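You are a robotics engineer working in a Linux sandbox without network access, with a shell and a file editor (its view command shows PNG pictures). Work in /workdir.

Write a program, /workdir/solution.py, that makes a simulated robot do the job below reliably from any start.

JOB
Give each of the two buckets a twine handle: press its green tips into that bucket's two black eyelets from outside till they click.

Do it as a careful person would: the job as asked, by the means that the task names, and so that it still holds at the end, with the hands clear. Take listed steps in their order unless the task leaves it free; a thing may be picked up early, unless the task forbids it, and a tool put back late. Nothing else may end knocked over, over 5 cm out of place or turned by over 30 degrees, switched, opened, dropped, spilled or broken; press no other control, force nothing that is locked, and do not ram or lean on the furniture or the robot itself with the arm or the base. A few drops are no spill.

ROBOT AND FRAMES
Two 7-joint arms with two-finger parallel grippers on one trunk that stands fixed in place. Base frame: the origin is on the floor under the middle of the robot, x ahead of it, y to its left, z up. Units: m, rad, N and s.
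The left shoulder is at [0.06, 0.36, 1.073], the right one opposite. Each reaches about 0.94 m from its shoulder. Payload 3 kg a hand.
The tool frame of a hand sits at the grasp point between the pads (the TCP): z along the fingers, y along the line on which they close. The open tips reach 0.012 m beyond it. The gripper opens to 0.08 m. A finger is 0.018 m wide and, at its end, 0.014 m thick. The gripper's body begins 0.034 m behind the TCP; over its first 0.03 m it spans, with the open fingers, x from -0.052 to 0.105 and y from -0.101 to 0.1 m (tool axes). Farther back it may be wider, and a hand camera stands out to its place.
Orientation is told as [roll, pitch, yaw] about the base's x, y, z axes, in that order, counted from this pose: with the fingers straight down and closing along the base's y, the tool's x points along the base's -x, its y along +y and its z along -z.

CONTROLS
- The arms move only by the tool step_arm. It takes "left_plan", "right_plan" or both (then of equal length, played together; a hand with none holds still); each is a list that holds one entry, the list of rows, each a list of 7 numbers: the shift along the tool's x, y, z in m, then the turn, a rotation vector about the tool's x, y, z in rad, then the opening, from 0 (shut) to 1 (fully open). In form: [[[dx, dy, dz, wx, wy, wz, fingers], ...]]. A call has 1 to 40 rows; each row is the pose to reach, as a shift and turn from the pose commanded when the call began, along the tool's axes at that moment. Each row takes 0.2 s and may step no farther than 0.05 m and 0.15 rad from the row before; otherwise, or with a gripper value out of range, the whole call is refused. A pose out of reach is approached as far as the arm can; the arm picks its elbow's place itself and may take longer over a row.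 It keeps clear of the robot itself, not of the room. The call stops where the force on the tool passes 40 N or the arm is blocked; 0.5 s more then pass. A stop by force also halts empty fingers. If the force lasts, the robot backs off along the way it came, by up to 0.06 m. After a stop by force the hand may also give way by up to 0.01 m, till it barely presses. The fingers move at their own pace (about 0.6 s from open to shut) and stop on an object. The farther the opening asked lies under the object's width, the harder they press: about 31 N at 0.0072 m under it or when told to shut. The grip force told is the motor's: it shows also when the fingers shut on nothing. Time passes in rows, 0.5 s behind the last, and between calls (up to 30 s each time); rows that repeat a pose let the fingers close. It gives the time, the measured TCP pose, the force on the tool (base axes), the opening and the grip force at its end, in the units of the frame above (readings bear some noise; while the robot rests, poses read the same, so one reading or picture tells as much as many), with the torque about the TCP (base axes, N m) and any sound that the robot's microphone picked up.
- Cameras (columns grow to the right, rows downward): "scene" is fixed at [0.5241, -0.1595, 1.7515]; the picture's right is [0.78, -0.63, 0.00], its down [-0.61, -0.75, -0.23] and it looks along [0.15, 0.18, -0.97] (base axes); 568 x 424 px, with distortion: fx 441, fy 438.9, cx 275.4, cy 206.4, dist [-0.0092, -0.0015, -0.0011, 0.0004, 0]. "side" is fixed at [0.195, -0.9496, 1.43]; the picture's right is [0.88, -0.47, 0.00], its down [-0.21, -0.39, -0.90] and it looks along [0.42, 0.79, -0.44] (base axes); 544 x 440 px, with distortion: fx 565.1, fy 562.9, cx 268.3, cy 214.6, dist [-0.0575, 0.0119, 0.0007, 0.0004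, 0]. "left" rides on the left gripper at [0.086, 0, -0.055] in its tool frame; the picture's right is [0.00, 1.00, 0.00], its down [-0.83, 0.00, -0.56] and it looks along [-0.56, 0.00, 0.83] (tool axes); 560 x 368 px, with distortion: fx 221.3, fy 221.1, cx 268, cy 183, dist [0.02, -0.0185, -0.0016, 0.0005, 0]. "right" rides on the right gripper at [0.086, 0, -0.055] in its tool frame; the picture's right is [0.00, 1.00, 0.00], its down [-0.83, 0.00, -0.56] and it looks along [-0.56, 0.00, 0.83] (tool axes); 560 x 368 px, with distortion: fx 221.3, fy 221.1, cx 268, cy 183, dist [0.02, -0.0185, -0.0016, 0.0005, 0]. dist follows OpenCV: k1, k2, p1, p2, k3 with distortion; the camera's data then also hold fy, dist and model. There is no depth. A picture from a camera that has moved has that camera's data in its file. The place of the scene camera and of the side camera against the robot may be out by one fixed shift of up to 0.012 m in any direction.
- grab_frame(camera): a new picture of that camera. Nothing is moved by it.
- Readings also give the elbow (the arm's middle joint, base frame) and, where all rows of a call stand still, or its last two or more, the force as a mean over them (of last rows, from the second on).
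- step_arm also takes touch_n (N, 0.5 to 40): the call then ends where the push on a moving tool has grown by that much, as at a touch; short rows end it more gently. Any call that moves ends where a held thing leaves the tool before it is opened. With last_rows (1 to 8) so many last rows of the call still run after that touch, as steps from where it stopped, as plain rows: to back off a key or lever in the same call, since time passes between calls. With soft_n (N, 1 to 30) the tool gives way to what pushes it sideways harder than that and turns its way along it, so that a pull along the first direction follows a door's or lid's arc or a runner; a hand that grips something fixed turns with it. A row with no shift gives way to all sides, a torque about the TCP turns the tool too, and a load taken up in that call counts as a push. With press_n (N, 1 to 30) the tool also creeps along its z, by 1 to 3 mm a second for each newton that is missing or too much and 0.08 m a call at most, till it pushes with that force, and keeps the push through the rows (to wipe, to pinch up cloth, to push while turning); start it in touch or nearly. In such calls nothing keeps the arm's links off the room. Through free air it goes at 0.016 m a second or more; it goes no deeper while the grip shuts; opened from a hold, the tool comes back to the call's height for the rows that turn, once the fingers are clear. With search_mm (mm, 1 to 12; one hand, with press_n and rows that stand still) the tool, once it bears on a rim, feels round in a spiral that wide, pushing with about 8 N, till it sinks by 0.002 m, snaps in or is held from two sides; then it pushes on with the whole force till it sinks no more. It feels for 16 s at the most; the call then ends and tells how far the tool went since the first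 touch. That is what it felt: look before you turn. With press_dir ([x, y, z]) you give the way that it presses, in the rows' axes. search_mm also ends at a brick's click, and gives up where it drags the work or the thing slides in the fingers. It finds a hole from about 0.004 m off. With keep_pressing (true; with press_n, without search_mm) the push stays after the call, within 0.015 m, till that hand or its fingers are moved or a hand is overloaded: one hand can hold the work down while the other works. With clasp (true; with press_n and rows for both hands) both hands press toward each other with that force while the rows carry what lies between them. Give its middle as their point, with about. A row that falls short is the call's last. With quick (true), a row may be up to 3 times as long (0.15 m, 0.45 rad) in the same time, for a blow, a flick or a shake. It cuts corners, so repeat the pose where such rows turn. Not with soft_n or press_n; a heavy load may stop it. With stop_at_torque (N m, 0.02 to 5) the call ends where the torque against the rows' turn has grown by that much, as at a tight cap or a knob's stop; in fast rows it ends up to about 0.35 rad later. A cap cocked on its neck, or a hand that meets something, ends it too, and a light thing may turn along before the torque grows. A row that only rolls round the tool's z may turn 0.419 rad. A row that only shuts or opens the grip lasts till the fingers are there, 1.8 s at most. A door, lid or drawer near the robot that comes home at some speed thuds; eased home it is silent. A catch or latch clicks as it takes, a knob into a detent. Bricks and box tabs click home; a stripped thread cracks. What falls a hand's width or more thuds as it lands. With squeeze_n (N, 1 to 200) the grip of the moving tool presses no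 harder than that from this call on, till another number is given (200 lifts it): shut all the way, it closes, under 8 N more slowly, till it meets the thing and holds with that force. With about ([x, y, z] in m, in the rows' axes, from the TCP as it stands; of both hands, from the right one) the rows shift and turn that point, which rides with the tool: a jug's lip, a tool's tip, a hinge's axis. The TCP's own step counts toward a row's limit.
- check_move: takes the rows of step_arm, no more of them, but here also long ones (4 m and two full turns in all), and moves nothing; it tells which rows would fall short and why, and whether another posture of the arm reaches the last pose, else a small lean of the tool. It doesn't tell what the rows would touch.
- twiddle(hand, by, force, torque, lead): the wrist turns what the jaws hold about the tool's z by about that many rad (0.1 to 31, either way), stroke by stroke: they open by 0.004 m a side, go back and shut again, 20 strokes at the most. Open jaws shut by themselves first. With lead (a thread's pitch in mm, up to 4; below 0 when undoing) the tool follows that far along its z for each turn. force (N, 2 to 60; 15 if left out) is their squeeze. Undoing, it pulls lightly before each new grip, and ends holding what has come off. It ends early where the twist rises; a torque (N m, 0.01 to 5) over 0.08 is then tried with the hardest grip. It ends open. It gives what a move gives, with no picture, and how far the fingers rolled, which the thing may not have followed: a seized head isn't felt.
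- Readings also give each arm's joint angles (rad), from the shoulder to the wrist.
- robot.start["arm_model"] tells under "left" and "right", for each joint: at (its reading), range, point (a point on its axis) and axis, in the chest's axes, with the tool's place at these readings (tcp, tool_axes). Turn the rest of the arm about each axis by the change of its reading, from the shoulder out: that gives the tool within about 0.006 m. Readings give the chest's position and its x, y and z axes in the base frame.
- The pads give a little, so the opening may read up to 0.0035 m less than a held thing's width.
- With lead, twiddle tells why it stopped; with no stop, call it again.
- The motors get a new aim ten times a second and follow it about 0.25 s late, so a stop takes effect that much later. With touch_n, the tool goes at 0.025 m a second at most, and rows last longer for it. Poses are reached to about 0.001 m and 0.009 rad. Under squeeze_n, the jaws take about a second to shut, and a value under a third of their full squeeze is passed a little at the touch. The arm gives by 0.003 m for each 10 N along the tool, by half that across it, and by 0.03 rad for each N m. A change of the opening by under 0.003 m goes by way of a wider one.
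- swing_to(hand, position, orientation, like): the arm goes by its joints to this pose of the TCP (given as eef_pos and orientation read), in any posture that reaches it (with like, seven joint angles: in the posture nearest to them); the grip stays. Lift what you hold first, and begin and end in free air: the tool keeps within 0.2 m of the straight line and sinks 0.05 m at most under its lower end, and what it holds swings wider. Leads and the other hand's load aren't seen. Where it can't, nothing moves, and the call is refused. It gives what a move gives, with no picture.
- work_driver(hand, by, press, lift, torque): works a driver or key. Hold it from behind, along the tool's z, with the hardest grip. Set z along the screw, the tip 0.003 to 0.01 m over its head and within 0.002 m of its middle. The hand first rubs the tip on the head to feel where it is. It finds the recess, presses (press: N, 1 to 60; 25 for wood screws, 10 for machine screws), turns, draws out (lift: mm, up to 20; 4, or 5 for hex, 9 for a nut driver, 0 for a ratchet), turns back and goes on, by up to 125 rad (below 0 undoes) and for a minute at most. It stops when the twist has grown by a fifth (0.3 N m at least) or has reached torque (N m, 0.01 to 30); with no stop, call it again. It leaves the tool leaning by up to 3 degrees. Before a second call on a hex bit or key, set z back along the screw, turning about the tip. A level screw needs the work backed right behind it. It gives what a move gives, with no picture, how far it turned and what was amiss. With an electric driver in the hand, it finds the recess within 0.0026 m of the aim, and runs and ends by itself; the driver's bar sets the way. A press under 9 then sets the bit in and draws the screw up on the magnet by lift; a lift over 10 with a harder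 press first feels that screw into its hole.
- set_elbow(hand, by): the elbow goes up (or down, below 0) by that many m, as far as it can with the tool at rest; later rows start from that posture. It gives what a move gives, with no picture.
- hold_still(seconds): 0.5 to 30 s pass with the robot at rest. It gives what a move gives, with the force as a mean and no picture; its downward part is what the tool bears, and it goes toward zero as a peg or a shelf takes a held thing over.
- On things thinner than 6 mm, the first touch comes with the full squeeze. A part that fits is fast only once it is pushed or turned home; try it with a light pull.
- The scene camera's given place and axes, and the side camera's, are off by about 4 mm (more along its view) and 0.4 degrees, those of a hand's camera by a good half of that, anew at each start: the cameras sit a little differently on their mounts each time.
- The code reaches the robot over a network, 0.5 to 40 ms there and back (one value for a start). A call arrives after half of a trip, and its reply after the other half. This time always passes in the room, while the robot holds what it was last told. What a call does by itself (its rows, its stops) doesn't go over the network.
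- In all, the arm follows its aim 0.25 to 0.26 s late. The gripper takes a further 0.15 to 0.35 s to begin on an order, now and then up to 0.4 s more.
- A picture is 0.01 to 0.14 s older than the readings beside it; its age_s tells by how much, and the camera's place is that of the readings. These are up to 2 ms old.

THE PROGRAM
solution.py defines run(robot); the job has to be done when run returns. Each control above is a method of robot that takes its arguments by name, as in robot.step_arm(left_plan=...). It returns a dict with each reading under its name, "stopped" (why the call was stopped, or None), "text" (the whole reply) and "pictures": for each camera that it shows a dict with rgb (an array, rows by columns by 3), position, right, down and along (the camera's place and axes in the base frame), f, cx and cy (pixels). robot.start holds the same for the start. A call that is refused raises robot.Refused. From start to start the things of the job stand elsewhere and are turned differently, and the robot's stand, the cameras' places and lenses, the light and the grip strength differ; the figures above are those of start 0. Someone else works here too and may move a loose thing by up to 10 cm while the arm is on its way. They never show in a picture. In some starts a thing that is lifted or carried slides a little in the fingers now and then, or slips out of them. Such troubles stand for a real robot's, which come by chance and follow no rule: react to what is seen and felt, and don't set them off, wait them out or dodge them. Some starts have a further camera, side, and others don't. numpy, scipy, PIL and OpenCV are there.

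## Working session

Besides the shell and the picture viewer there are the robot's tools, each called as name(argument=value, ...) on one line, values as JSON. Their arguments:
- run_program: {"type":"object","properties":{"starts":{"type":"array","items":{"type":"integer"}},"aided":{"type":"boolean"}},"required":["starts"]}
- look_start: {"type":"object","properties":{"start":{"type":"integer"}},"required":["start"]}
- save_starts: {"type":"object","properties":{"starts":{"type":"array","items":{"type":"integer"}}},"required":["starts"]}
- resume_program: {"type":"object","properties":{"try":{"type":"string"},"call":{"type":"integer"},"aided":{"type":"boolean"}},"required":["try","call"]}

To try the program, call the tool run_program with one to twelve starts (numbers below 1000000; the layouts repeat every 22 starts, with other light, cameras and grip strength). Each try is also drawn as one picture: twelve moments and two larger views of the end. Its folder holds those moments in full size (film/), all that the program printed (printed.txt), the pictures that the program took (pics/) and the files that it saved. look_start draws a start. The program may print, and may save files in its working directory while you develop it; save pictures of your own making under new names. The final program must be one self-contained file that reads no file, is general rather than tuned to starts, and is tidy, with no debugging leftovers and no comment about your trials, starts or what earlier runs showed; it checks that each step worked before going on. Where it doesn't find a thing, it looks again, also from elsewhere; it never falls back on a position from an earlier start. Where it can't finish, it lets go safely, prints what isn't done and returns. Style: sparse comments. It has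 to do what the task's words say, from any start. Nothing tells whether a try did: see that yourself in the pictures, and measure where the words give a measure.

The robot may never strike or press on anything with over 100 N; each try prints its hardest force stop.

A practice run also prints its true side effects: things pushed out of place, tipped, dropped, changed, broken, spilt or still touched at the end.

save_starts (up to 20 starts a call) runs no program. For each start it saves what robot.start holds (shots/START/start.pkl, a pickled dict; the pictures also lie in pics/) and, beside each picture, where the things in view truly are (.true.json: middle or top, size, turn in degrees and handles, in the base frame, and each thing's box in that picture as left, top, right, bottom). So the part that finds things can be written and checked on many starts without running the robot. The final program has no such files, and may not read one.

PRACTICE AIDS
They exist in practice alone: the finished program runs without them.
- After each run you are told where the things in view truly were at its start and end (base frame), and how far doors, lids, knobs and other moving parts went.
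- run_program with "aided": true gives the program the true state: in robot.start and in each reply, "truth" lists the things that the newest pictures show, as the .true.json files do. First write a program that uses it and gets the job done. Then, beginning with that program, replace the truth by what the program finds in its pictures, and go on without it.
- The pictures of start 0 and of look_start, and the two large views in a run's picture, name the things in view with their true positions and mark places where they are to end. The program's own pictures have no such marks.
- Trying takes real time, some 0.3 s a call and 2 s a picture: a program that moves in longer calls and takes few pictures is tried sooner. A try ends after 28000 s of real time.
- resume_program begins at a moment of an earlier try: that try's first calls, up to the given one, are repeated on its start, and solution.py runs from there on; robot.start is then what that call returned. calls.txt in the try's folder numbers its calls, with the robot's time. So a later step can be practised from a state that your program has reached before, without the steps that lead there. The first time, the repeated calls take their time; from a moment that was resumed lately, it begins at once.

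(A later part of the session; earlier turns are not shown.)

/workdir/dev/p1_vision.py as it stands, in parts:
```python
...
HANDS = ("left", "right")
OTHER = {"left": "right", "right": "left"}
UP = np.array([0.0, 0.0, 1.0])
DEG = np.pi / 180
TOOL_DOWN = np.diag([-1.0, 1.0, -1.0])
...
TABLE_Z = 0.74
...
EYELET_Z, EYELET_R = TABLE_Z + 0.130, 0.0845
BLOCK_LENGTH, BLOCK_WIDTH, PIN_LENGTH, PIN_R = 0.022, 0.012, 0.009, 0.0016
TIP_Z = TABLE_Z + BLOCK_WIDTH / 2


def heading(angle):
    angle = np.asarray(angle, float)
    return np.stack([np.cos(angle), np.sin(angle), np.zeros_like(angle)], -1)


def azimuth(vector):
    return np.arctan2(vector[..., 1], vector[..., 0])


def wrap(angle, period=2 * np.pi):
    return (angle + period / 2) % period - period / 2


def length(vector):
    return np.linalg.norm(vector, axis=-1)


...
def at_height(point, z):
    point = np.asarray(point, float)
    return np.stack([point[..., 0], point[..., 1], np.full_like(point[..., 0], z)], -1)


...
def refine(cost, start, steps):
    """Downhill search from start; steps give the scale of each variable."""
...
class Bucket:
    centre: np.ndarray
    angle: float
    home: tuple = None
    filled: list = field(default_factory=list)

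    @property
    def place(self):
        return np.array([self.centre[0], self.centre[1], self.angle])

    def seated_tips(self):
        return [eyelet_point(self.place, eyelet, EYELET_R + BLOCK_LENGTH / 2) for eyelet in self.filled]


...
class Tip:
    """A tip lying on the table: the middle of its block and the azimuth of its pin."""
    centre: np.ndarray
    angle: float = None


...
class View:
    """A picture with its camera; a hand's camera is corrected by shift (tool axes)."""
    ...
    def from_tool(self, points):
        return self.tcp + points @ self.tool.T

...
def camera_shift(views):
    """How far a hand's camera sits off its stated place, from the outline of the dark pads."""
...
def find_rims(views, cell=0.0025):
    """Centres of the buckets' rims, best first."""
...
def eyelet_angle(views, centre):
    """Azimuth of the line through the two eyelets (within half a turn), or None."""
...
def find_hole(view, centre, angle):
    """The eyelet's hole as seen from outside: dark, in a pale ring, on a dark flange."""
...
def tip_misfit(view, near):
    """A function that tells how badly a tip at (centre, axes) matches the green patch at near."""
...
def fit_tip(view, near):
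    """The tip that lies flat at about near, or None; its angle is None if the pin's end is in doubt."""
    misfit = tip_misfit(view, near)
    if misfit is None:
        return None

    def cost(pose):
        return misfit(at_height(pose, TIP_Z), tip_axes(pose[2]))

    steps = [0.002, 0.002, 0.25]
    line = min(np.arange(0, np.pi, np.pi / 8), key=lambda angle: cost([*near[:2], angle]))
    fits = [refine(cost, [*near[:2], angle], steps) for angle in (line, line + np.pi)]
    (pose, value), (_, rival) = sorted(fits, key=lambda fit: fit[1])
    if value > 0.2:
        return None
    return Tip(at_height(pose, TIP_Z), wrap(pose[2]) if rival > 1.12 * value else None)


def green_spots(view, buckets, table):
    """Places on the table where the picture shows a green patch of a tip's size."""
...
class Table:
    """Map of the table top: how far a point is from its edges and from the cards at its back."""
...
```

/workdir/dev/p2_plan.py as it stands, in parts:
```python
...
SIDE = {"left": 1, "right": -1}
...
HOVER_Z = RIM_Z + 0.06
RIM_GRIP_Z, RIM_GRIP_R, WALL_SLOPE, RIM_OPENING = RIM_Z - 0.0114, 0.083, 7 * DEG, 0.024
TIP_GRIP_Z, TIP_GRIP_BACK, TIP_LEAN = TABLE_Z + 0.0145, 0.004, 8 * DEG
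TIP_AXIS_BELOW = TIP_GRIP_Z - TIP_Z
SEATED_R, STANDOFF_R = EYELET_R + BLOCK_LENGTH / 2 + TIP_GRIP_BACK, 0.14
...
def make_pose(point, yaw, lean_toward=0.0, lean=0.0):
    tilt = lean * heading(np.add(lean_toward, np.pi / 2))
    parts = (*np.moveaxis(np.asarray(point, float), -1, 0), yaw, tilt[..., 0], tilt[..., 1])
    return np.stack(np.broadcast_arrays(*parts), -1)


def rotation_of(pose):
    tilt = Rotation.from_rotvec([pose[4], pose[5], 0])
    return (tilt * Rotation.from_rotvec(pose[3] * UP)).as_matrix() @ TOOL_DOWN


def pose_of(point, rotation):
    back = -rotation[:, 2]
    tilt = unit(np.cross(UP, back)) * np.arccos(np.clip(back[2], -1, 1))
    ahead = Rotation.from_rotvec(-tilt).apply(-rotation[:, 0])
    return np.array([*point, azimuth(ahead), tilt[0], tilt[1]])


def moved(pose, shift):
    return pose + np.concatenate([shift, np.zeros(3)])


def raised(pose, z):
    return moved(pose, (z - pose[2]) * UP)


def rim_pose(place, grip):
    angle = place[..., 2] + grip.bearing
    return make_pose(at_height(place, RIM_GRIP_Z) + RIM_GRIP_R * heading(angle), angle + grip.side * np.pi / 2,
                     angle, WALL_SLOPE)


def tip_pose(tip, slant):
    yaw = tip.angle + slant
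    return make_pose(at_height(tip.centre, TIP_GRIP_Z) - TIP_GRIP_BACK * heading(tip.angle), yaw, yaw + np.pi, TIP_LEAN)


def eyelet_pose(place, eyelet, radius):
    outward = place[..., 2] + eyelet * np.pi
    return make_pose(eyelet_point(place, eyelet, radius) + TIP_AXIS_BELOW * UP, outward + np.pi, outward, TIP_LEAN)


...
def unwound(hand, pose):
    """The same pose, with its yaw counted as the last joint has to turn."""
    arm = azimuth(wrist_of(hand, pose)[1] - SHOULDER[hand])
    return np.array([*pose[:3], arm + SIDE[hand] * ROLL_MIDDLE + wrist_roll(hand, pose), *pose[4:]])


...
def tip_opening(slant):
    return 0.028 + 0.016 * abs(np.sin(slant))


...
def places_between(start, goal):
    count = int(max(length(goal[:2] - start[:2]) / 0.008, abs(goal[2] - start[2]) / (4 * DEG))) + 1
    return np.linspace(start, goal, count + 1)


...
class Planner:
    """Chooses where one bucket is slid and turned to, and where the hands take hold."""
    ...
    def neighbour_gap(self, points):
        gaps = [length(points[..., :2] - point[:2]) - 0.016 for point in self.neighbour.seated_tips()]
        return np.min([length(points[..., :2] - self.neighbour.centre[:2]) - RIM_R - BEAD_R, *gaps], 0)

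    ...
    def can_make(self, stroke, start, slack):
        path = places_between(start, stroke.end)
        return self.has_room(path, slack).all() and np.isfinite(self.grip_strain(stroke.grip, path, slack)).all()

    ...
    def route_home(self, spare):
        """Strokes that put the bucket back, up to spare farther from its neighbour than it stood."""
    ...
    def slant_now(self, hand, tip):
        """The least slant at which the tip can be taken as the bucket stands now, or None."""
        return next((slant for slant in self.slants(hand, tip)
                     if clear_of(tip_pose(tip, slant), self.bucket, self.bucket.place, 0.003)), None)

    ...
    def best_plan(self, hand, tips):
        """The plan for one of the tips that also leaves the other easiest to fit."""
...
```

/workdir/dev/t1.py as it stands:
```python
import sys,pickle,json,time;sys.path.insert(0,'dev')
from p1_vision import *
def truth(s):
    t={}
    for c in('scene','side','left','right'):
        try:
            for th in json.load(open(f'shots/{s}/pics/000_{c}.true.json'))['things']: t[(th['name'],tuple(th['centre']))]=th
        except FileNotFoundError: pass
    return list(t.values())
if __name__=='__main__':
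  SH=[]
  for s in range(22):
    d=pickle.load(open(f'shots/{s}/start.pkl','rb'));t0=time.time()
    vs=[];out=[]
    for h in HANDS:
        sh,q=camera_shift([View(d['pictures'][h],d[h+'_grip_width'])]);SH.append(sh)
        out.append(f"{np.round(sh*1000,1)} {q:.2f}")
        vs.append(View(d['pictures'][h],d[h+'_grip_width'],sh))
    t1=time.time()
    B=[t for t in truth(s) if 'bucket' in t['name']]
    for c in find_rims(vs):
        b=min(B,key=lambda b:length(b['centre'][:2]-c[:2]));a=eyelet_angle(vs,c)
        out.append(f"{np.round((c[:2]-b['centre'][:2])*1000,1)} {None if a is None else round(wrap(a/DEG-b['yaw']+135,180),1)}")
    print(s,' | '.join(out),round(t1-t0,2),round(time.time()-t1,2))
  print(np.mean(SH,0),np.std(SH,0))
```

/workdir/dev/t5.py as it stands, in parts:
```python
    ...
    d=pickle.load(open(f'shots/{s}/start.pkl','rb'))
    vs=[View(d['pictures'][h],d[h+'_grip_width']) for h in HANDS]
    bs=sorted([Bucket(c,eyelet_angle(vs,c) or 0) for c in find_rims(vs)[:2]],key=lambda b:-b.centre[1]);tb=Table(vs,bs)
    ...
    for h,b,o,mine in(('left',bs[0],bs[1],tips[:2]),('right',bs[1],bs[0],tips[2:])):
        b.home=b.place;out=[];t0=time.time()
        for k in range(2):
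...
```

```bash
cd /workdir && cat > dev/p3_arms.py <<'EOF'


# ---------------------------------------------------------------- moving

FULL_OPENING = 0.08


class Trouble(Exception):
    """A step didn't work out; the scene has to be looked at afresh."""


class Arms:
    """Moves the hands to poses in the base frame, and takes their pictures."""

    def __init__(self, robot):
        self.robot, self.state = robot, robot.start
        self.opening = {hand: self.width(hand) for hand in HANDS}
        self.bias = {hand: np.zeros(6) for hand in HANDS}
        self.shift = {hand: np.zeros(3) for hand in HANDS}
        self.clicks = 0

    def pose(self, hand):
        rotation = Rotation.from_euler("xyz", self.state[f"{hand}_orientation"]).as_matrix() @ TOOL_DOWN
        return unwound(hand, pose_of(self.state[f"{hand}_eef_pos"], rotation) + self.bias[hand])

    def width(self, hand):
        return self.state[f"{hand}_grip_width"]

    def force(self, hand):
        return np.array(self.state[f"{hand}_force"])

    def picture(self, camera):
        return self.robot.grab_frame(camera=camera)["pictures"][camera]

    def look(self, hand):
        view = View(self.picture(hand), self.width(hand), self.shift[hand])
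        self.bias[hand] += unwound(hand, pose_of(view.tcp, view.tool)) - self.pose(hand)
        return view

    def play(self, hand, poses, **options):
        here = self.pose(hand)
        frame, fingers = rotation_of(here), min(self.opening[hand] / FULL_OPENING, 1)
        rows = [[*(pose - here)[:3] @ frame, *Rotation.from_matrix(frame.T @ rotation_of(pose)).as_rotvec(), fingers]
                for pose in poses]
        try:
            self.state = self.robot.step_arm(**{f"{hand}_plan": [np.round(rows, 6).tolist()]}, **options)
        except self.robot.Refused as refusal:
            raise Trouble(f"a move of the {hand} hand was refused: {refusal}")
        self.clicks += any(line.startswith("heard") and "snap" in line for line in self.state["text"].splitlines())
        return self.state["stopped"]

    def follow(self, hand, waypoints, step=0.03, turn=0.1, **options):
        """Moves through the waypoints; returns why it stopped short, or None."""
        poses = [self.pose(hand)]
        for waypoint in waypoints:
            change = unwound(hand, waypoint) - poses[-1]
            count = int(max(length(change[:3]) / step, length(change[3:]) / turn)) + 1
            poses += list(np.linspace(poses[-1], poses[-1] + change, count + 1)[1:])
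        for first in range(1, len(poses), 24):
            part = poses[first:first + 24]
            if stopped := self.play(hand, part, **options):
                return stopped
            miss = part[-1] - self.pose(hand)
            if length(miss[:3]) > 0.015 or length(miss[3:]) > 0.045:
                return "the pose was not reached"
        return None

    def go(self, hand, *waypoints, **options):
        if stopped := self.follow(hand, waypoints, **options):
            raise Trouble(f"the {hand} hand stopped: {stopped}")

    def settle(self, hand, goal, tolerance=0.001):
        for _ in range(4):
            miss = unwound(hand, goal) - self.pose(hand)
            if length(miss[:3]) < tolerance and length(miss[3:]) < 0.015:
                return
            self.go(hand, self.pose(hand) + 0.8 * miss)

    def set_opening(self, hand, opening):
        self.opening[hand] = opening
        self.play(hand, [self.pose(hand)])

    def travel(self, hand, goal, opening=None):
        """Goes to a pose above the buckets, rising first."""
        here = self.pose(hand)
        if here[2] < HOVER_Z - 0.01:
            self.go(hand, raised(here, HOVER_Z))
        if opening is not None:
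            self.opening[hand] = opening
        self.go(hand, goal)

    def park(self, hand):
        goal = make_pose([0.5, 0.42 * SIDE[hand], 1.03], -0.8 * SIDE[hand])
        if length((goal - self.pose(hand))[:3]) > 0.02:
            self.travel(hand, goal)
EOF
cat > dev/p4_job.py <<'EOF'


# ---------------------------------------------------------------- the job

NUDGES = [(0, 0), (0, 0), (0, 0.002), (0, -0.002), (0.002, 0), (-0.002, 0)]


def pair_up(known, centres, limit):
    """Pairs of a known thing and the index of the sighting that belongs to it."""
    if not known or not centres:
        return []
    distances = length(np.array([thing.centre for thing in known])[:, None] - np.array(centres))
    pairs = zip(*linear_sum_assignment(np.sqrt(np.minimum(distances, limit))))
    return [(known[row], column) for row, column in pairs if distances[row, column] < limit]


def survey_pose(x, y, yaw=0.0):
    return make_pose([x, y, 1.02], yaw, yaw, 15 * DEG)


class Job:
    """Each bucket and each twine is named after the hand on whose side it stands."""

    def __init__(self, robot):
        self.arms = Arms(robot)
        self.table = None
        self.buckets = {}
        self.tips = {hand: [] for hand in HANDS}
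        self.held = {hand: None for hand in HANDS}

    def loose_tips(self):
        return [tip for hand in HANDS for tip in self.tips[hand] if tip not in self.held.values()]

    def planner(self, side):
        return Planner(self.table, self.buckets[side], self.buckets[OTHER[side]], self.loose_tips())

    # Looking

    def first_look(self):
        arms, pictures = self.arms, self.arms.robot.start["pictures"]
        first = {hand: View(pictures[hand], arms.width(hand)) for hand in HANDS}
        rims = find_rims(list(first.values()))[:2] or find_rims([View(pictures["scene"])])[:2]
        middle = np.mean(rims, 0)[1] if rims else 0.0
        for hand in sorted(HANDS, key=lambda hand: -SIDE[hand] * middle):
            arms.travel(hand, survey_pose(0.63, middle + 0.22 * SIDE[hand]), FULL_OPENING)
        for hand in HANDS:
            shift, quality = camera_shift([first[hand], arms.look(hand)])
            if quality > 0.55:
                arms.shift[hand] = shift
        views = []
        for more in self.viewpoints(middle):
            views += more
            rims = sorted(find_rims(views)[:2], key=lambda centre: -centre[1])
            angles = [eyelet_angle(views, centre) for centre in rims]
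            if len(rims) < 2 or None in angles:
                continue
            self.buckets = {hand: Bucket(*found) for hand, found in zip(HANDS, zip(rims, angles))}
            self.table = Table(views, list(self.buckets.values()))
            tips = self.sight_tips(views)
            if len(tips) >= 4:
                return self.share_out(tips)
        raise Trouble("the two buckets and four tips were not all found")

    def viewpoints(self, middle):
        """Yields pictures of the table, from a new place each time."""
        arms = self.arms
        yield [arms.look(hand) for hand in HANDS]
        for (x, aside, yaw), hand in itertools.product([(0.7, 0.3, -1.5), (0.55, 0.08, 0), (0.74, 0.12, -2.8)], HANDS):
            arms.park(OTHER[hand])
            arms.travel(hand, survey_pose(x, middle + aside * SIDE[hand], yaw * SIDE[hand]), FULL_OPENING)
            yield [arms.look(hand)]

    def share_out(self, tips):
        """The two tips of one twine lie side by side."""
        pairs = sorted(itertools.combinations(tips, 2), key=lambda pair: length(pair[0].centre - pair[1].centre))
        twines = [pairs[0], next(pair for pair in pairs if not set(pair) & set(pairs[0]))]
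        twines.sort(key=lambda pair: -pair[0].centre[1] - pair[1].centre[1])
        self.tips = {hand: list(pair) for hand, pair in zip(HANDS, twines)}

    def sight_tips(self, views):
        spots = [(view, spot) for view in views for spot in green_spots(view, self.buckets.values(), self.table)]
        tips = []
        for view, spot in sorted(spots, key=lambda found: length(found[0].origin - found[1])):
            if all(length(spot - tip.centre) > 0.012 for tip in tips) and (tip := fit_tip(view, spot)):
                tips.append(tip)
        return tips

    def observe(self, views, limit=0.13):
        """Updates the buckets and loose tips that the views show, and returns them."""
        rims = find_rims(views)
        buckets = pair_up(list(self.buckets.values()), rims, limit)
        for bucket, index in buckets:
            bucket.centre, angle = rims[index], eyelet_angle(views, rims[index])
            if angle is not None:
                bucket.angle += wrap(angle - bucket.angle, np.pi)
        sighted = self.sight_tips(views)
        tips = pair_up(self.loose_tips(), [tip.centre for tip in sighted], limit)
        for tip, index in tips:
            tip.update(sighted[index])
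        return [thing for thing, _ in buckets + tips]

    def survey(self, side):
        arms, bucket = self.arms, self.buckets[side]
        middle = np.mean([each.centre[1] for each in self.buckets.values()])
        for hand in HANDS:
            arms.park(hand)
        for hand in HANDS:
            arms.travel(hand, survey_pose(0.63, middle + 0.22 * SIDE[hand]), FULL_OPENING)
        views = []
        for more in self.viewpoints(middle):
            views += more
            found = self.observe(views, 0.5)
            if bucket in found and all(tip in found and tip.sure for tip in self.tips[side]):
                return
        if bucket not in found:
            raise Trouble(f"the {side} bucket was not found")

    # Handling a bucket

    def grip_bucket(self, side, stroke):
        arms, bucket, hand = self.arms, self.buckets[side], stroke.grip.hand
        for _ in range(3):
            arms.travel(hand, raised(rim_pose(bucket.place, stroke.grip), HOVER_Z), RIM_OPENING)
            if bucket not in self.observe([arms.look(hand)]):
                raise Trouble(f"the {side} bucket is not where it was")
            if not self.planner(side).can_make(stroke, bucket.place, 0.006):
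                raise Trouble(f"the way of the {side} bucket is no longer free")
            pose = rim_pose(bucket.place, stroke.grip)
            if length((pose - arms.pose(hand))[:2]) < 0.015:
                break
        else:
            raise Trouble(f"the {side} bucket keeps moving")
        arms.go(hand, moved(pose, 0.035 * -rotation_of(pose)[:, 2]))
        arms.go(hand, pose, touch_n=4)
        arms.settle(hand, pose)
        self.held[hand], bucket.touched = bucket, True
        arms.set_opening(hand, 0)
        if arms.width(hand) > 0.004:
            raise Trouble(f"the {hand} hand has caught more than the bucket's wall")

    def make_stroke(self, side, stroke):
        """Takes the bucket by the rim and brings it to the stroke's end; the hand keeps its hold."""
        arms, bucket, hand = self.arms, self.buckets[side], stroke.grip.hand
        self.grip_bucket(side, stroke)
        start, path = bucket.place, rim_pose(places_between(bucket.place, stroke.end), stroke.grip)
        offset = arms.pose(hand) - unwound(hand, path[0])
        try:
            if length(stroke.end[:2] - start[:2]) > 0.004 or abs(stroke.end[2] - start[2]) > 5 * DEG:
                arms.go(hand, *(moved(pose, 0.0015 * UP) for pose in path), path[-1])
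                arms.settle(hand, path[-1])
        finally:
            pose = arms.pose(hand)
            bucket.angle += pose[3] - offset[3] - unwound(hand, path[0])[3]
            bucket.centre = at_height(pose, TABLE_Z) - RIM_GRIP_R * heading(bucket.angle + stroke.grip.bearing)

    def let_go(self, hand):
        arms = self.arms
        arms.set_opening(hand, RIM_OPENING)
        self.held[hand] = None
        pose = arms.pose(hand)
        arms.go(hand, moved(pose, 0.03 * -rotation_of(pose)[:, 2]), raised(pose, max(HOVER_Z, pose[2] + 0.05)))

    def move_bucket(self, side, strokes):
        for stroke in strokes:
            self.arms.park(OTHER[stroke.grip.hand])
            self.make_stroke(side, stroke)
            self.let_go(stroke.grip.hand)

    def put_back(self, side, spare):
        bucket = self.buckets[side]
        strokes = self.planner(side).route_home(spare)
        if strokes is None:
            raise Trouble(f"there is no way to put the {side} bucket back")
        self.move_bucket(side, strokes)

    # Handling a tip

    def grasp_pose(self, hand, tip):
        slant = self.planner(hand).slant_now(hand, tip)
        if slant is None:
            raise Trouble("the tip can't be taken as it lies now")
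        return tip_pose(tip, slant), tip_opening(slant)

    def take_tip(self, hand, tip):
        arms = self.arms
        arms.park(OTHER[hand])
        pose, opening = tip_pose(tip, 0), tip_opening(0)
        for _ in range(4):
            pose, opening = self.grasp_pose(hand, tip)
            arms.travel(hand, raised(pose, HOVER_Z), opening)
            if tip not in self.observe([arms.look(hand)]) or not tip.sure:
                raise Trouble("the tip is not where it was")
            pose, opening = self.grasp_pose(hand, tip)
            if length((pose - arms.pose(hand))[:2]) < 0.015:
                break
        else:
            raise Trouble("the tip keeps moving")
        arms.travel(hand, raised(pose, HOVER_Z), opening)
        arms.settle(hand, raised(pose, HOVER_Z), 0.002)
        arms.go(hand, moved(pose, 0.03 * UP), touch_n=5)
        close = fit_tip(arms.look(hand), tip.centre)
        if close is None or length(close.centre - tip.centre) > 0.008:
            raise Trouble("the tip is not under the hand")
        slant = wrap(pose[3] - tip.angle)
        tip.update(close)
        pose = tip_pose(tip, slant)
        arms.settle(hand, moved(pose, 0.012 * UP))
        arms.follow(hand, [pose], touch_n=3)
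        arms.settle(hand, pose)
        self.held[hand] = tip
        arms.set_opening(hand, 0)
        if not 0.009 < arms.width(hand) < 0.0135:
            raise Trouble("the fingers missed the tip")

    def carry_tip(self, hand, goal):
        """Lifts the tip and takes it the short way round its bucket."""
        arms, centre = self.arms, self.buckets[hand].centre
        start, goal = arms.pose(hand), unwound(hand, goal)
        offsets = np.array([start[:3], goal[:3]]) - centre
        first, last = azimuth(offsets)
        path = np.linspace(start, goal, 12)
        radii = np.maximum(np.linspace(*length(offsets[:, :2]), 12), STANDOFF_R)
        path[:, :3] = centre + radii[:, None] * heading(np.linspace(first, first + wrap(last - first), 12))
        path[:, 2] = EYELET_Z + TIP_AXIS_BELOW if self.planner(hand).neighbour_gap(path[:, :3]).min() > 0.03 else HOVER_Z
        arms.go(hand, raised(start, max(start[2], TIP_GRIP_Z + 0.02)), raised(start, path[0, 2]), *path, step=0.02)

    def press_in(self, hand, eyelet):
        """Presses the held tip into the eyelet; returns whether it has clicked home."""
        arms, bucket = self.arms, self.buckets[hand]
        for aside, upward in NUDGES:
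            standoff = eyelet_pose(bucket.place, eyelet, STANDOFF_R - 0.008)
            arms.go(hand, standoff, step=0.01)
            view = arms.look(hand)
            nose, lean = held_tip(view)
            hole = find_hole(view, bucket.centre, bucket.angle + eyelet * np.pi)
            if hole is None or nose is None:
                raise Trouble("the eyelet or the held tip is not where it should be")
            outward = azimuth(hole - bucket.centre)
            inward = -heading(outward)
            entering = make_pose(hole + aside * heading(outward + np.pi / 2) + upward * UP, outward + np.pi, outward, lean)
            entering = moved(entering, -rotation_of(entering) @ nose)
            arms.go(hand, moved(entering, -0.004 * inward), step=0.005)
            arms.settle(hand, moved(entering, -0.004 * inward), 0.0005)
            clicks, rest = arms.clicks, arms.force(hand)
            arms.follow(hand, [moved(entering, (PIN_LENGTH + 0.003) * inward)], step=0.002, touch_n=7)
            for _ in range(4):
                depth = (arms.pose(hand) - entering)[:3] @ inward
                push = (rest - arms.force(hand)) @ inward
                print(f"depth {depth*1000:.1f} push {push:.1f} clicks {arms.clicks - clicks}")
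                if arms.clicks > clicks or depth < 0.004 or push > 11:
                    break
                arms.follow(hand, [moved(arms.pose(hand), 0.002 * inward)])
            if arms.clicks > clicks:
                arms.follow(hand, [moved(arms.pose(hand), -max(push, 0) / 2500 * inward)])
                return True
            arms.follow(hand, [moved(entering, -0.012 * inward)], step=0.002, touch_n=9)
            if (arms.pose(hand) - entering)[:3] @ inward > 0:
                return True
        return False

    def fit_tip(self, hand):
        arms, bucket = self.arms, self.buckets[hand]
        plan = self.planner(hand).best_plan(hand, [tip for tip in self.tips[hand] if tip.sure])
        if plan is None:
            raise Trouble(f"no tip of the {hand} twine can be reached")
        self.move_bucket(hand, plan.turning)
        self.take_tip(hand, plan.tip)
        end = plan.holding.end
        beyond = max((bucket.centre - at_height(end, TABLE_Z)) @ heading(end[2] + plan.eyelet * np.pi), 0)
        self.carry_tip(hand, eyelet_pose(end, plan.eyelet, STANDOFF_R + beyond))
        self.make_stroke(hand, plan.holding)
        if not self.press_in(hand, plan.eyelet):
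            raise Trouble("the tip didn't click")
        bucket.filled.append(plan.eyelet)
        self.tips[hand].remove(plan.tip)
        self.let_go(hand)
        arms.look(hand)
        self.let_go(OTHER[hand])

    def recover(self):
        for hand in HANDS:
            if self.held[hand] is not None:
                self.let_go(hand)

    def work(self):
        self.first_look()
        for side in HANDS:
            for _ in range(6):
                try:
                    if not self.tips[side]:
                        self.put_back(side, 0.025 if self.tips[OTHER[side]] else 0)
                        break
                    self.survey(side)
                    self.fit_tip(side)
                except Trouble as trouble:
                    print(f"Trying again: {trouble}")
                    self.recover()
        self.survey(HANDS[0])


def run(robot):
    Job(robot).work()
EOF
python3 - <<'EOF'
v=open('/workdir/dev/p1_vision.py').read()
v=v.replace('''    angle: float
    home: tuple = None
    filled: list = field(default_factory=list)

''','''    angle: float
    filled: list = field(default_factory=list)
    handled_from: np.ndarray = None

    @property
    def home(self):
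        return self.place if self.handled_from is None else self.handled_from

''')
v=v.replace('''    """A tip lying on the table: the middle of its block and the azimuth of its pin."""
    centre: np.ndarray
    angle: float = None
''','''    """A tip lying on the table: the middle of its block, the azimuth of its pin, and how sure that end is."""
    centre: np.ndarray
    angle: float
    evidence: float = 0.0

    @property
    def sure(self):
        return self.evidence > 0.12

    def flipped(self):
        return Tip(self.centre + FLIP_SHIFT * heading(self.angle), wrap(self.angle + np.pi), -self.evidence)

    def update(self, seen):
        """Takes over a new sighting; if the tip has kept its place, the evidence of both counts."""
        if length(seen.centre - self.centre) < 0.012 and abs(wrap(seen.angle - self.angle, np.pi)) < 30 * DEG:
            seen.evidence += self.evidence * np.sign(np.cos(seen.angle - self.angle))
        seen = seen if seen.evidence >= 0 else seen.flipped()
        self.centre, self.angle, self.evidence = seen.centre, seen.angle, seen.evidence
''')
v=v.replace("TIP_Z = TABLE_Z + BLOCK_WIDTH / 2\n","TIP_Z = TABLE_Z + BLOCK_WIDTH / 2\nFLIP_SHIFT = 0.001\n")
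v=v.replace('''    return Tip(at_height(pose, TIP_Z), wrap(pose[2]) if rival > 1.12 * value else None)
''','''    return Tip(at_height(pose, TIP_Z), wrap(pose[2]), np.log(rival / value))


def held_tip(view):
    """The pin's end of the held tip (tool axes), and the lean of the hand that makes the pin level."""
    def placed(ahead, above, lean):
        along, up = np.array([[-np.cos(lean), 0, np.sin(lean)], [-np.sin(lean), 0, -np.cos(lean)]])
        return (TIP_GRIP_BACK + ahead) * along + (above - TIP_AXIS_BELOW) * up, np.array([along, np.cross(up, along), up])

    def cost(offset):
        centre, axes = placed(*offset)
        return misfit(view.from_tool(centre), axes @ view.tool.T) + 0.003 * (offset[0] / 0.002) ** 2

    misfit = tip_misfit(view, view.from_tool(placed(0, 0, TIP_LEAN)[0]))
    if misfit is None:
        return None, None
    offset, value = refine(cost, [0, 0, TIP_LEAN], [0.001, 0.001, 0.08])
    centre, axes = placed(*offset)
    print("held", np.round(offset * [1000, 1000, 1 / DEG], 1), round(value, 3))
    return (centre + (BLOCK_LENGTH / 2 + PIN_LENGTH) * axes[0], offset[2]) if value < 0.25 else (None, None)
''')
open('/workdir/dev/p1_vision.py','w').write(v)
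j=open('/workdir/dev/p4_job.py').read()
j=j.replace("self.held[hand], bucket.touched = bucket, True","self.held[hand], bucket.handled_from = bucket, bucket.home")
open('/workdir/dev/p4_job.py','w').write(j)
t=open('/workdir/dev/t5.py').read().replace("b.home=b.place","b.handled_from=b.place")
open('/workdir/dev/t5.py','w').write(t)
EOF
cat > dev/tail.py <<'EOF'


# ---- dev logging
import pickle, sys, time, traceback
LOG = []; CTX = []; TRACE = []
def _note(*a):
    TRACE.append(" ".join(str(x) for x in a))
_print = print
def print(*a):
    _note("PRINT", *a)
    if str(a[0]).startswith(("Try", "Not", "Done")): _print(*a)
def _wrap(cls, name):
    f = getattr(cls, name)
    def g(self, *a, **k):
        CTX.append(name); _note(">" * len(CTX), name, *[x for x in a if isinstance(x, (str, int))])
        try: return f(self, *a, **k)
        finally: CTX.pop()
    setattr(cls, name, g)
for n, f in list(vars(Job).items()):
    if callable(f) and not n.startswith("__") and n not in ("loose_tips", "planner", "viewpoints", "sight_tips", "observe", "grasp_pose", "work"): _wrap(Job, n)
class _Proxy:
    def __init__(s, r): s.r = r; s.start = r.start; s.Refused = r.Refused; s.n = 0; s.last = r.start
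    def __getattr__(s, name):
        f = getattr(s.r, name)
        def g(**k):
            o = f(**k); s.n += 1
            if name == "grab_frame":
                c = k["camera"]
                LOG.append(dict(name=f"{s.n} " + "/".join(CTX[-2:]), cam=c, pic=o["pictures"][c], truth=o.get("truth"), call=s.n, shift=JOB[0].arms.shift.get(c),
                    buckets={h: (b.place, list(b.filled)) for h, b in JOB[0].buckets.items()}, tips={h: [(t.centre, t.angle, t.evidence) for t in T] for h, T in JOB[0].tips.items()},
                    read={a: b for a, b in s.last.items() if a not in ("pictures", "text", "truth")}))
                _note(f"  [{s.n}] pic", len(LOG) - 1, c)
            elif "time" in o:
                s.last = o
                extra = [l for l in o["text"].split("\n") if l and not l.startswith(("left", "right", "chest", "time"))]
                for h in HANDS:
                    if h + "_plan" in k:
                        _note(f"  [{s.n}] t{o['time']}", h, len(k[h + "_plan"][0]), "rows", o[h + "_eef_pos"], np.round(np.array(o[h + "_orientation"]) / DEG).astype(int), "F", o[h + "_force"], "w", o[h + "_grip_width"], {a: b for a, b in k.items() if "plan" not in a} or "", o["stopped"] or "", extra or "")
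            return o
        return g
JOB = []
_init = Job.__init__
def _i(self, robot): JOB.append(self); _init(self, robot)
Job.__init__ = _i
_bp = Planner.best_plan
def _b(self, hand, tips):
    p = _bp(self, hand, tips); f = lambda s: f"{s.grip.hand}@{s.grip.bearing/DEG:.0f}/{s.grip.side}->({s.end[0]:.3f},{s.end[1]:.3f},{s.end[2]/DEG:.0f})"
    _note("PLAN from", np.round(self.bucket.place * [1, 1, 1 / DEG], 3), p and (round(p.cost, 1), np.round(p.tip.centre, 3), p.eyelet, [f(s) for s in p.turning], f(p.holding)))
    return p
Planner.best_plan = _b
_ob = Job.observe
def _o(self, *a, **k):
    r = _ob(self, *a, **k)
    _note("    obs", *[("B" + str(np.round(t.place * [1, 1, 1 / DEG], 4)) if isinstance(t, Bucket) else f"T({t.centre[0]:.4f},{t.centre[1]:.4f},{t.angle/DEG:.0f},e{t.evidence:.2f})") for t in r])
    return r
Job.observe = _o
_run = run
def run(robot):
    np.set_printoptions(suppress=True)
    try: _run(_Proxy(robot))
    except Exception:
        _note(traceback.format_exc()); _print(traceback.format_exc()[-600:])
    finally:
        pickle.dump(LOG, open("log.pkl", "wb")); open("trace.txt", "w").write("\n".join(TRACE))
EOF
cat > dev/build.sh <<'EOF'
#!/bin/sh
cd /workdir
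cat dev/p1_vision.py dev/p2_plan.py dev/p3_arms.py dev/p4_job.py > dev/whole.py
if [ "$1" = final ]; then cp dev/whole.py solution.py; else cat dev/whole.py dev/tail.py > solution.py; fi
python3 -c "import ast;ast.parse(open('solution.py').read())" && python3 -c "import solution" && echo built
EOF
chmod +x dev/build.sh; dev/build.sh
```

```text
built
```

run_program(starts=[4], aided=true)

```text
start 4: the program ran to its end; ended at 1147 s after 797 calls; force stops 0; side effects: none; picture: runs/007_start4/film.png
truly, at the start (base frame, m): tipped twine middle [0.744, 0.264, 0.742]; handle tip middle [0.638, 0.222, 0.746], turned 9.0 degrees; handle tip middle [0.63, 0.27, 0.746], turned 9.0 degrees; tipped twine middle [0.764, -0.301, 0.742]; handle tip middle [0.683, -0.307, 0.746], turned -34.0 degrees; handle tip middle [0.656, -0.347, 0.746], turned -34.0 degrees; eyelet bucket middle [0.71, -0.135, 0.812], turned 147.0 degrees; eyelet bucket middle [0.71, 0.075, 0.812], turned 123.0 degrees; orange treat box left inner wall middle [0.688, -0.417, 0.741], turned to 0.0 degrees (shut 90.0, open 0.0); orange treat box left front ear middle [0.613, -0.478, 0.741], turned to -0.0 degrees (shut 90.0, open 0.0); orange treat box left wall top middle [0.688, -0.444, 0.741], turned to -0.0 degrees (shut 90.0, open 0.0)
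truly, at the end (base frame, m): tipped twine middle [0.62, 0.123, 0.748]; handle tip middle [0.597, 0.065, 0.746], turned 114.0 degrees; handle tip middle [0.62, 0.107, 0.746], turned -168.0 degrees; tipped twine middle [0.75, -0.215, 0.805]; handle tip middle [0.829, -0.157, 0.87], turned 162.0 degrees; handle tip middle [0.649, -0.208, 0.87], turned -74.0 degrees; eyelet bucket middle [0.739, -0.183, 0.812], turned 151.0 degrees; eyelet bucket middle [0.607, -0.017, 0.812], turned 44.0 degrees; orange treat box left inner wall middle [0.688, -0.417, 0.741], turned to 0.0 degrees (shut 90.0, open 0.0); leaflet middle [1.01, -0.081, 0.873], turned -94.0 degrees; orange treat box left wall top middle [0.688, -0.444, 0.741], turned to -0.0 degrees (shut 90.0, open 0.0); orange treat box left outer wall middle [0.688, -0.472, 0.741], turned to -0.0 degrees (shut 90.0, open 0.0); orange treat box left back ear middle [0.763, -0.478, 0.741], turned to 0.0 degrees (shut 90.0, open 0.0); orange treat box left lid wing middle [0.84, -0.491, 0.741], turned to 0.0 degrees (shut 90.0, open 0.0); orange treat box left front ear middle [0.613, -0.478, 0.741], turned to -0.0 degrees (shut 90.0, open 0.0)
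truly, parts that move: orange treat box left inner wall turns from 90 (shut) to 0 (open) degrees: 0 at the start, 0 to 0 on the way, 0 at the end; orange treat box left front ear turns from 90 (shut) to 0 (open) degrees: -0 at the start, -0 to -0 on the way, -0 at the end; orange treat box left wall top turns from 90 (shut) to 0 (open) degrees: -0 at the start, -0 to -0 on the way, -0 at the end; orange treat box left outer wall turns from 90 (shut) to 0 (open) degrees: -0 at the start, -0 to -0 on the way, -0 at the end; orange treat box left back ear turns from 90 (shut) to 0 (open) degrees: 0 at the start, 0 to 0 on the way, 0 at the end; orange treat box left lid wing turns from 90 (shut) to 0 (open) degrees: 0 at the start, 0 to 0 on the way, 0 at the end; orange treat box front wall turns from 90 (shut) to 0 (open) degrees: 0 at the start, 0 to 0 on the way, 0 at the end; orange treat box right front ear turns from 90 (shut) to 0 (open) degrees: -0 at the start, -0 to -0 on the way, -0 at the end
Trying again: the tip didn't click
Trying again: the tip didn't click
Trying again: the eyelet or the held tip is not where it should be
Trying again: the tip didn't click
Trying again: the tip didn't click
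Trying again: the tip didn't click
Trying again: the tip didn't click
```

```bash
cd /workdir && ls runs/007_start4 && sed -n 1,95p runs/007_start4/trace.txt | cut -c1-230
```

```text
calls.txt
film
film.png
log.pkl
pics
printed.txt
solution.py
trace.txt
> first_look
  [1] t1.9 right 5 rows [0.6285, -0.2471, 1.0214] [ 0 15  0] F [-0.3, -0.2, 0.1] w 0.0799   
  [2] t3.6 left 6 rows [0.631, 0.1968, 1.0214] [ 0 15  0] F [-0.3, -0.4, 0.6] w 0.08   
  [3] pic 0 left
  [4] pic 1 right
  [5] pic 2 left
  [6] pic 3 right
>> share_out
> survey left
  [7] t7.5 left 9 rows [0.498, 0.415, 1.0297] [  0   0 -46] F [-0.1, -0.2, 0.4] w 0.08   
  [8] t9.8 right 9 rows [0.5024, -0.4205, 1.0292] [ 0  0 46] F [0.4, -0.5, -0.3] w 0.0799   
  [9] t12.9 left 9 rows [0.6286, 0.1921, 1.0256] [ 0 15  0] F [1.1, 0.3, 0.0] w 0.08   
  [10] t15.2 right 9 rows [0.6285, -0.2467, 1.02] [ 0 15  0] F [-0.1, -0.7, 0.6] w 0.0799   
  [11] pic 4 left
  [12] pic 5 right
    obs B[  0.7093   0.075  -13.0338] B[ 0.7092 -0.135  14.1715] T(0.6405,0.2234,-169,e1.66) T(0.6329,0.2708,-170,e1.02) T(0.6852,-0.3092,147,e1.03) T(0.6584,-0.3488,145,e0.97)
> fit_tip left
PLAN from [  0.709   0.075 -13.034] (np.float64(2.2), array([0.633, 0.271, 0.746]), 1, ['right@-90/-1->(0.709,0.075,-70)'], 'right@342/-1->(0.709,0.075,-70)')
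>> move_bucket left
  [13] t19.3 left 9 rows [0.5011, 0.4162, 1.0309] [  0   0 -45] F [0.5, -0.2, 0.0] w 0.08   
>>> make_stroke left
>>>> grip_bucket left
  [14] t24.6 right 24 rows [0.6768, -0.053, 0.9598] [ -2  -5 134] F [-0.3, 0.4, -0.7] w 0.0237   
  [15] t26.3 right 6 rows [0.6896, -0.0078, 0.9427] [ -7   0 167] F [1.1, -0.9, -0.6] w 0.0237   
  [16] pic 6 right
    obs B[  0.7101   0.0737 -12.1933] B[ 0.7103 -0.1355 11.461 ]
  [17] t27.4 right 2 rows [0.6924, -0.0118, 0.9065] [ -7   0 168] F [-0.5, 0.8, 0.3] w 0.0237   
  [18] t29.3 right 2 rows [0.6933, -0.0073, 0.873] [ -7   0 168] F [0.4, -0.4, 0.1] w 0.0237 {'touch_n': 4}  
  [19] t30.0 right 1 rows [0.6932, -0.0071, 0.8711] [ -7   0 168] F [-0.4, -1.0, 0.5] w 0.0237   
  [20] t30.7 right 1 rows [0.6922, -0.0067, 0.8706] [ -7   0 168] F [0.4, -0.3, -0.4] w 0.0237   
  [21] t31.4 right 1 rows [0.6919, -0.0068, 0.8729] [ -7   0 167] F [1.2, 0.6, 0.1] w 0.0237   
  [22] t32.2 right 1 rows [0.6921, -0.0069, 0.8719] [ -7   0 168] F [-0.7, 0.3, 0.2] w 0.0237   
  [23] t33.3 right 1 rows [0.6921, -0.0064, 0.872] [ -7   0 168] F [1.3, -0.7, 0.4] w 0.0004   
  [24] t37.2 right 17 rows [0.63, 0.0457, 0.8716] [ -7   0 110] F [0.3, 1.5, 2.8] w 0.0004   
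  [25] t37.9 right 1 rows [0.6304, 0.0468, 0.8716] [ -7   0 110] F [-0.5, -0.7, 3.6] w 0.0004   
>>> let_go right
  [26] t39.0 right 1 rows [0.6301, 0.0469, 0.8707] [ -7   0 110] F [0.0, 0.1, 0.7] w 0.0247   
  [27] t40.3 right 4 rows [0.6313, 0.0487, 0.9434] [ -7   0 110] F [-0.1, -0.3, -0.4] w 0.0247   
>> take_tip left
  [28] t44.2 right 17 rows [0.4986, -0.423, 1.032] [ 0  0 46] F [0.2, 0.3, 0.3] w 0.0247   
  [29] t49.9 left 22 rows [0.6345, 0.2711, 0.9427] [   0   -8 -170] F [0.1, 0.2, -0.3] w 0.0282   
  [30] pic 7 left
    obs T(0.6418,0.2233,-169,e2.06) T(0.6342,0.2708,-171,e1.68)
  [31] t50.9 left 1 rows [0.6367, 0.2716, 0.9438] [   0   -8 -171] F [-0.2, 0.1, -0.6] w 0.0282   
  [32] t57.7 left 6 rows [0.6352, 0.2733, 0.7845] [   0   -8 -171] F [-0.7, -0.2, 0.1] w 0.0282 {'touch_n': 5}  
  [33] pic 8 left
  [34] t58.5 left 1 rows [0.6378, 0.2694, 0.7709] [   0   -8 -170] F [-0.4, -0.5, -0.2] w 0.0282   
  [35] t59.2 left 1 rows [0.6382, 0.2705, 0.7685] [   0   -8 -170] F [0.4, -0.3, -0.7] w 0.0282   
  [36] t59.9 left 1 rows [0.6399, 0.2713, 0.7676] [   0   -8 -170] F [0.2, 0.1, 1.3] w 0.0282   
  [37] t60.6 left 1 rows [0.6395, 0.271, 0.7678] [   0   -8 -170] F [0.3, 0.3, -0.2] w 0.0282   
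  [38] t61.6 left 1 rows [0.6386, 0.2714, 0.7554] [   0   -8 -170] F [0.5, -0.4, 0.4] w 0.0282 {'touch_n': 3}  
  [39] t62.7 left 1 rows [0.6386, 0.2715, 0.7555] [   0   -8 -170] F [0.3, 0.7, -0.1] w 0.0114   
>> carry_tip left
  [40] t68.0 left 24 rows [0.6548, 0.2267, 0.8788] [   0   -6 -102] F [-0.7, 0.1, 0.0] w 0.0114   
  [41] t70.0 left 7 rows [0.6597, 0.2054, 0.88] [  0  -8 -70] F [-0.1, 0.1, -0.8] w 0.0114   
>> make_stroke left
>>> grip_bucket left
  [42] t75.3 right 24 rows [0.7126, -0.0072, 0.9384] [  -6    0 -178] F [0.6, -0.5, -0.1] w 0.0247   
  [43] pic 9 right
    obs B[  0.7099   0.0736 -70.9594] B[ 0.7104 -0.1347 11.7982]
  [44] t76.5 right 2 rows [0.7107, -0.0127, 0.9074] [  -7    0 -179] F [0.3, -0.1, -0.4] w 0.0247   
  [45] t78.7 right 2 rows [0.7124, -0.0088, 0.8717] [  -7    0 -179] F [0.1, 0.2, -0.4] w 0.0247 {'touch_n': 4}  
  [46] t79.4 right 1 rows [0.7115, -0.0091, 0.8719] [  -7    0 -179] F [0.1, -0.4, -0.1] w 0.0247   
  [47] t80.5 right 1 rows [0.7115, -0.0091, 0.8719] [  -7    0 -179] F [0.2, 0.7, -0.3] w 0.0006   
>> press_in left 1
  [48] t81.2 left 1 rows [0.6667, 0.197, 0.8799] [  0  -8 -71] F [-0.2, 0.0, 0.2] w 0.0114   
  [49] pic 10 left
PRINT held [-0.  -0.6 38.8] 0.168
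  [50] t83.0 left 6 rows [0.6728, 0.1808, 0.8788] [  0 -39 -71] F [0.1, -0.4, -0.1] w 0.0114   
  [51] t83.7 left 1 rows [0.6735, 0.1795, 0.8792] [  0 -39 -71] F [0.1, 0.3, 0.3] w 0.0114   
  [52] t84.5 left 1 rows [0.6734, 0.1795, 0.8792] [  0 -39 -71] F [0.7, 0.6, -0.8] w 0.0114   
  [53] t85.2 left 1 rows [0.6724, 0.1794, 0.8791] [  0 -39 -71] F [-1.3, 0.8, 0.0] w 0.0114   
  [54] t85.9 left 1 rows [0.6729, 0.1792, 0.8795] [  0 -39 -71] F [0.9, 0.9, -0.7] w 0.0114   
  [55] t87.4 left 8 rows [0.6742, 0.1756, 0.8802] [  0 -39 -71] F [0.9, 1.5, -0.3] w 0.0114 {'touch_n': 7} stopped in row 5 (left hand): the force on the tool changed by as much as was asked; the commanded pose now lies on the row
PRINT depth -0.0 push 0.6 clicks 0
  [56] t89.2 left 6 rows [0.6695, 0.1865, 0.8795] [  0 -39 -71] F [0.1, 0.6, -0.3] w 0.0114 {'touch_n': 9}  
  [57] t91.0 left 6 rows [0.6668, 0.1983, 0.8791] [  0  -8 -71] F [-0.2, -0.9, -0.3] w 0.0114   
  [58] pic 11 left
PRINT held [ 2.2 -0.6 40.8] 0.174
  [59] t92.9 left 6 rows [0.6729, 0.182, 0.8823] [  1 -41 -72] F [-0.1, -0.1, 0.5] w 0.0114   
  [60] t93.6 left 1 rows [0.6732, 0.1821, 0.8799] [  0 -41 -71] F [-0.3, 0.9, -0.5] w 0.0114   
  [61] t94.3 left 1 rows [0.6731, 0.1821, 0.8799] [  0 -41 -72] F [0.1, 0.6, -0.5] w 0.0114   
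  [62] t95.0 left 1 rows [0.6731, 0.1813, 0.8811] [  0 -41 -72] F [-1.1, -0.2, 0.1] w 0.0114   
  [63] t95.7 left 1 rows [0.6729, 0.1822, 0.8809] [  0 -41 -72] F [-0.2, 0.2, 0.6] w 0.0114   
  [64] t98.1 left 9 rows [0.6769, 0.17, 0.8825] [  0 -41 -71] F [-1.0, 1.2, -0.1] w 0.0114 {'touch_n': 7} stopped in row 9 (left hand): the force on the tool changed by as much as was asked; the commanded pose now lies on the row'
PRINT depth 8.4 push 1.2 clicks 0
  [65] t98.8 left 1 rows [0.6777, 0.1695, 0.8823] [  0 -41 -71] F [-0.3, 2.1, 2.8] w 0.0114   
PRINT depth 9.2 push 1.8 clicks 0
  [66] t99.5 left 1 rows [0.6785, 0.1691, 0.8825] [  0 -41 -71] F [-1.4, 4.4, 0.0] w 0.0114   
PRINT depth 9.8 push 4.4 clicks 0
  [67] t100.2 left 1 rows [0.6789, 0.1681, 0.8824] [  0 -41 -71] F [-1.5, 6.2, 2.3] w 0.0114   
PRINT depth 10.9 push 6.1 clicks 0
  [68] t101.0 left 1 rows [0.6801, 0.1671, 0.8824] [  0 -41 -71] F [-1.6, 7.9, 2.9] w 0.0114   
  [69] t104.1 left 13 rows [0.6698, 0.1855, 0.8804] [  0 -41 -72] F [-1.4, 0.4, 0.8] w 0.0114 {'touch_n': 9}  
  [70] t106.0 left 6 rows [0.6664, 0.198, 0.8796] [  1  -8 -71] F [0.7, -0.3, -0.2] w 0.0114   
```

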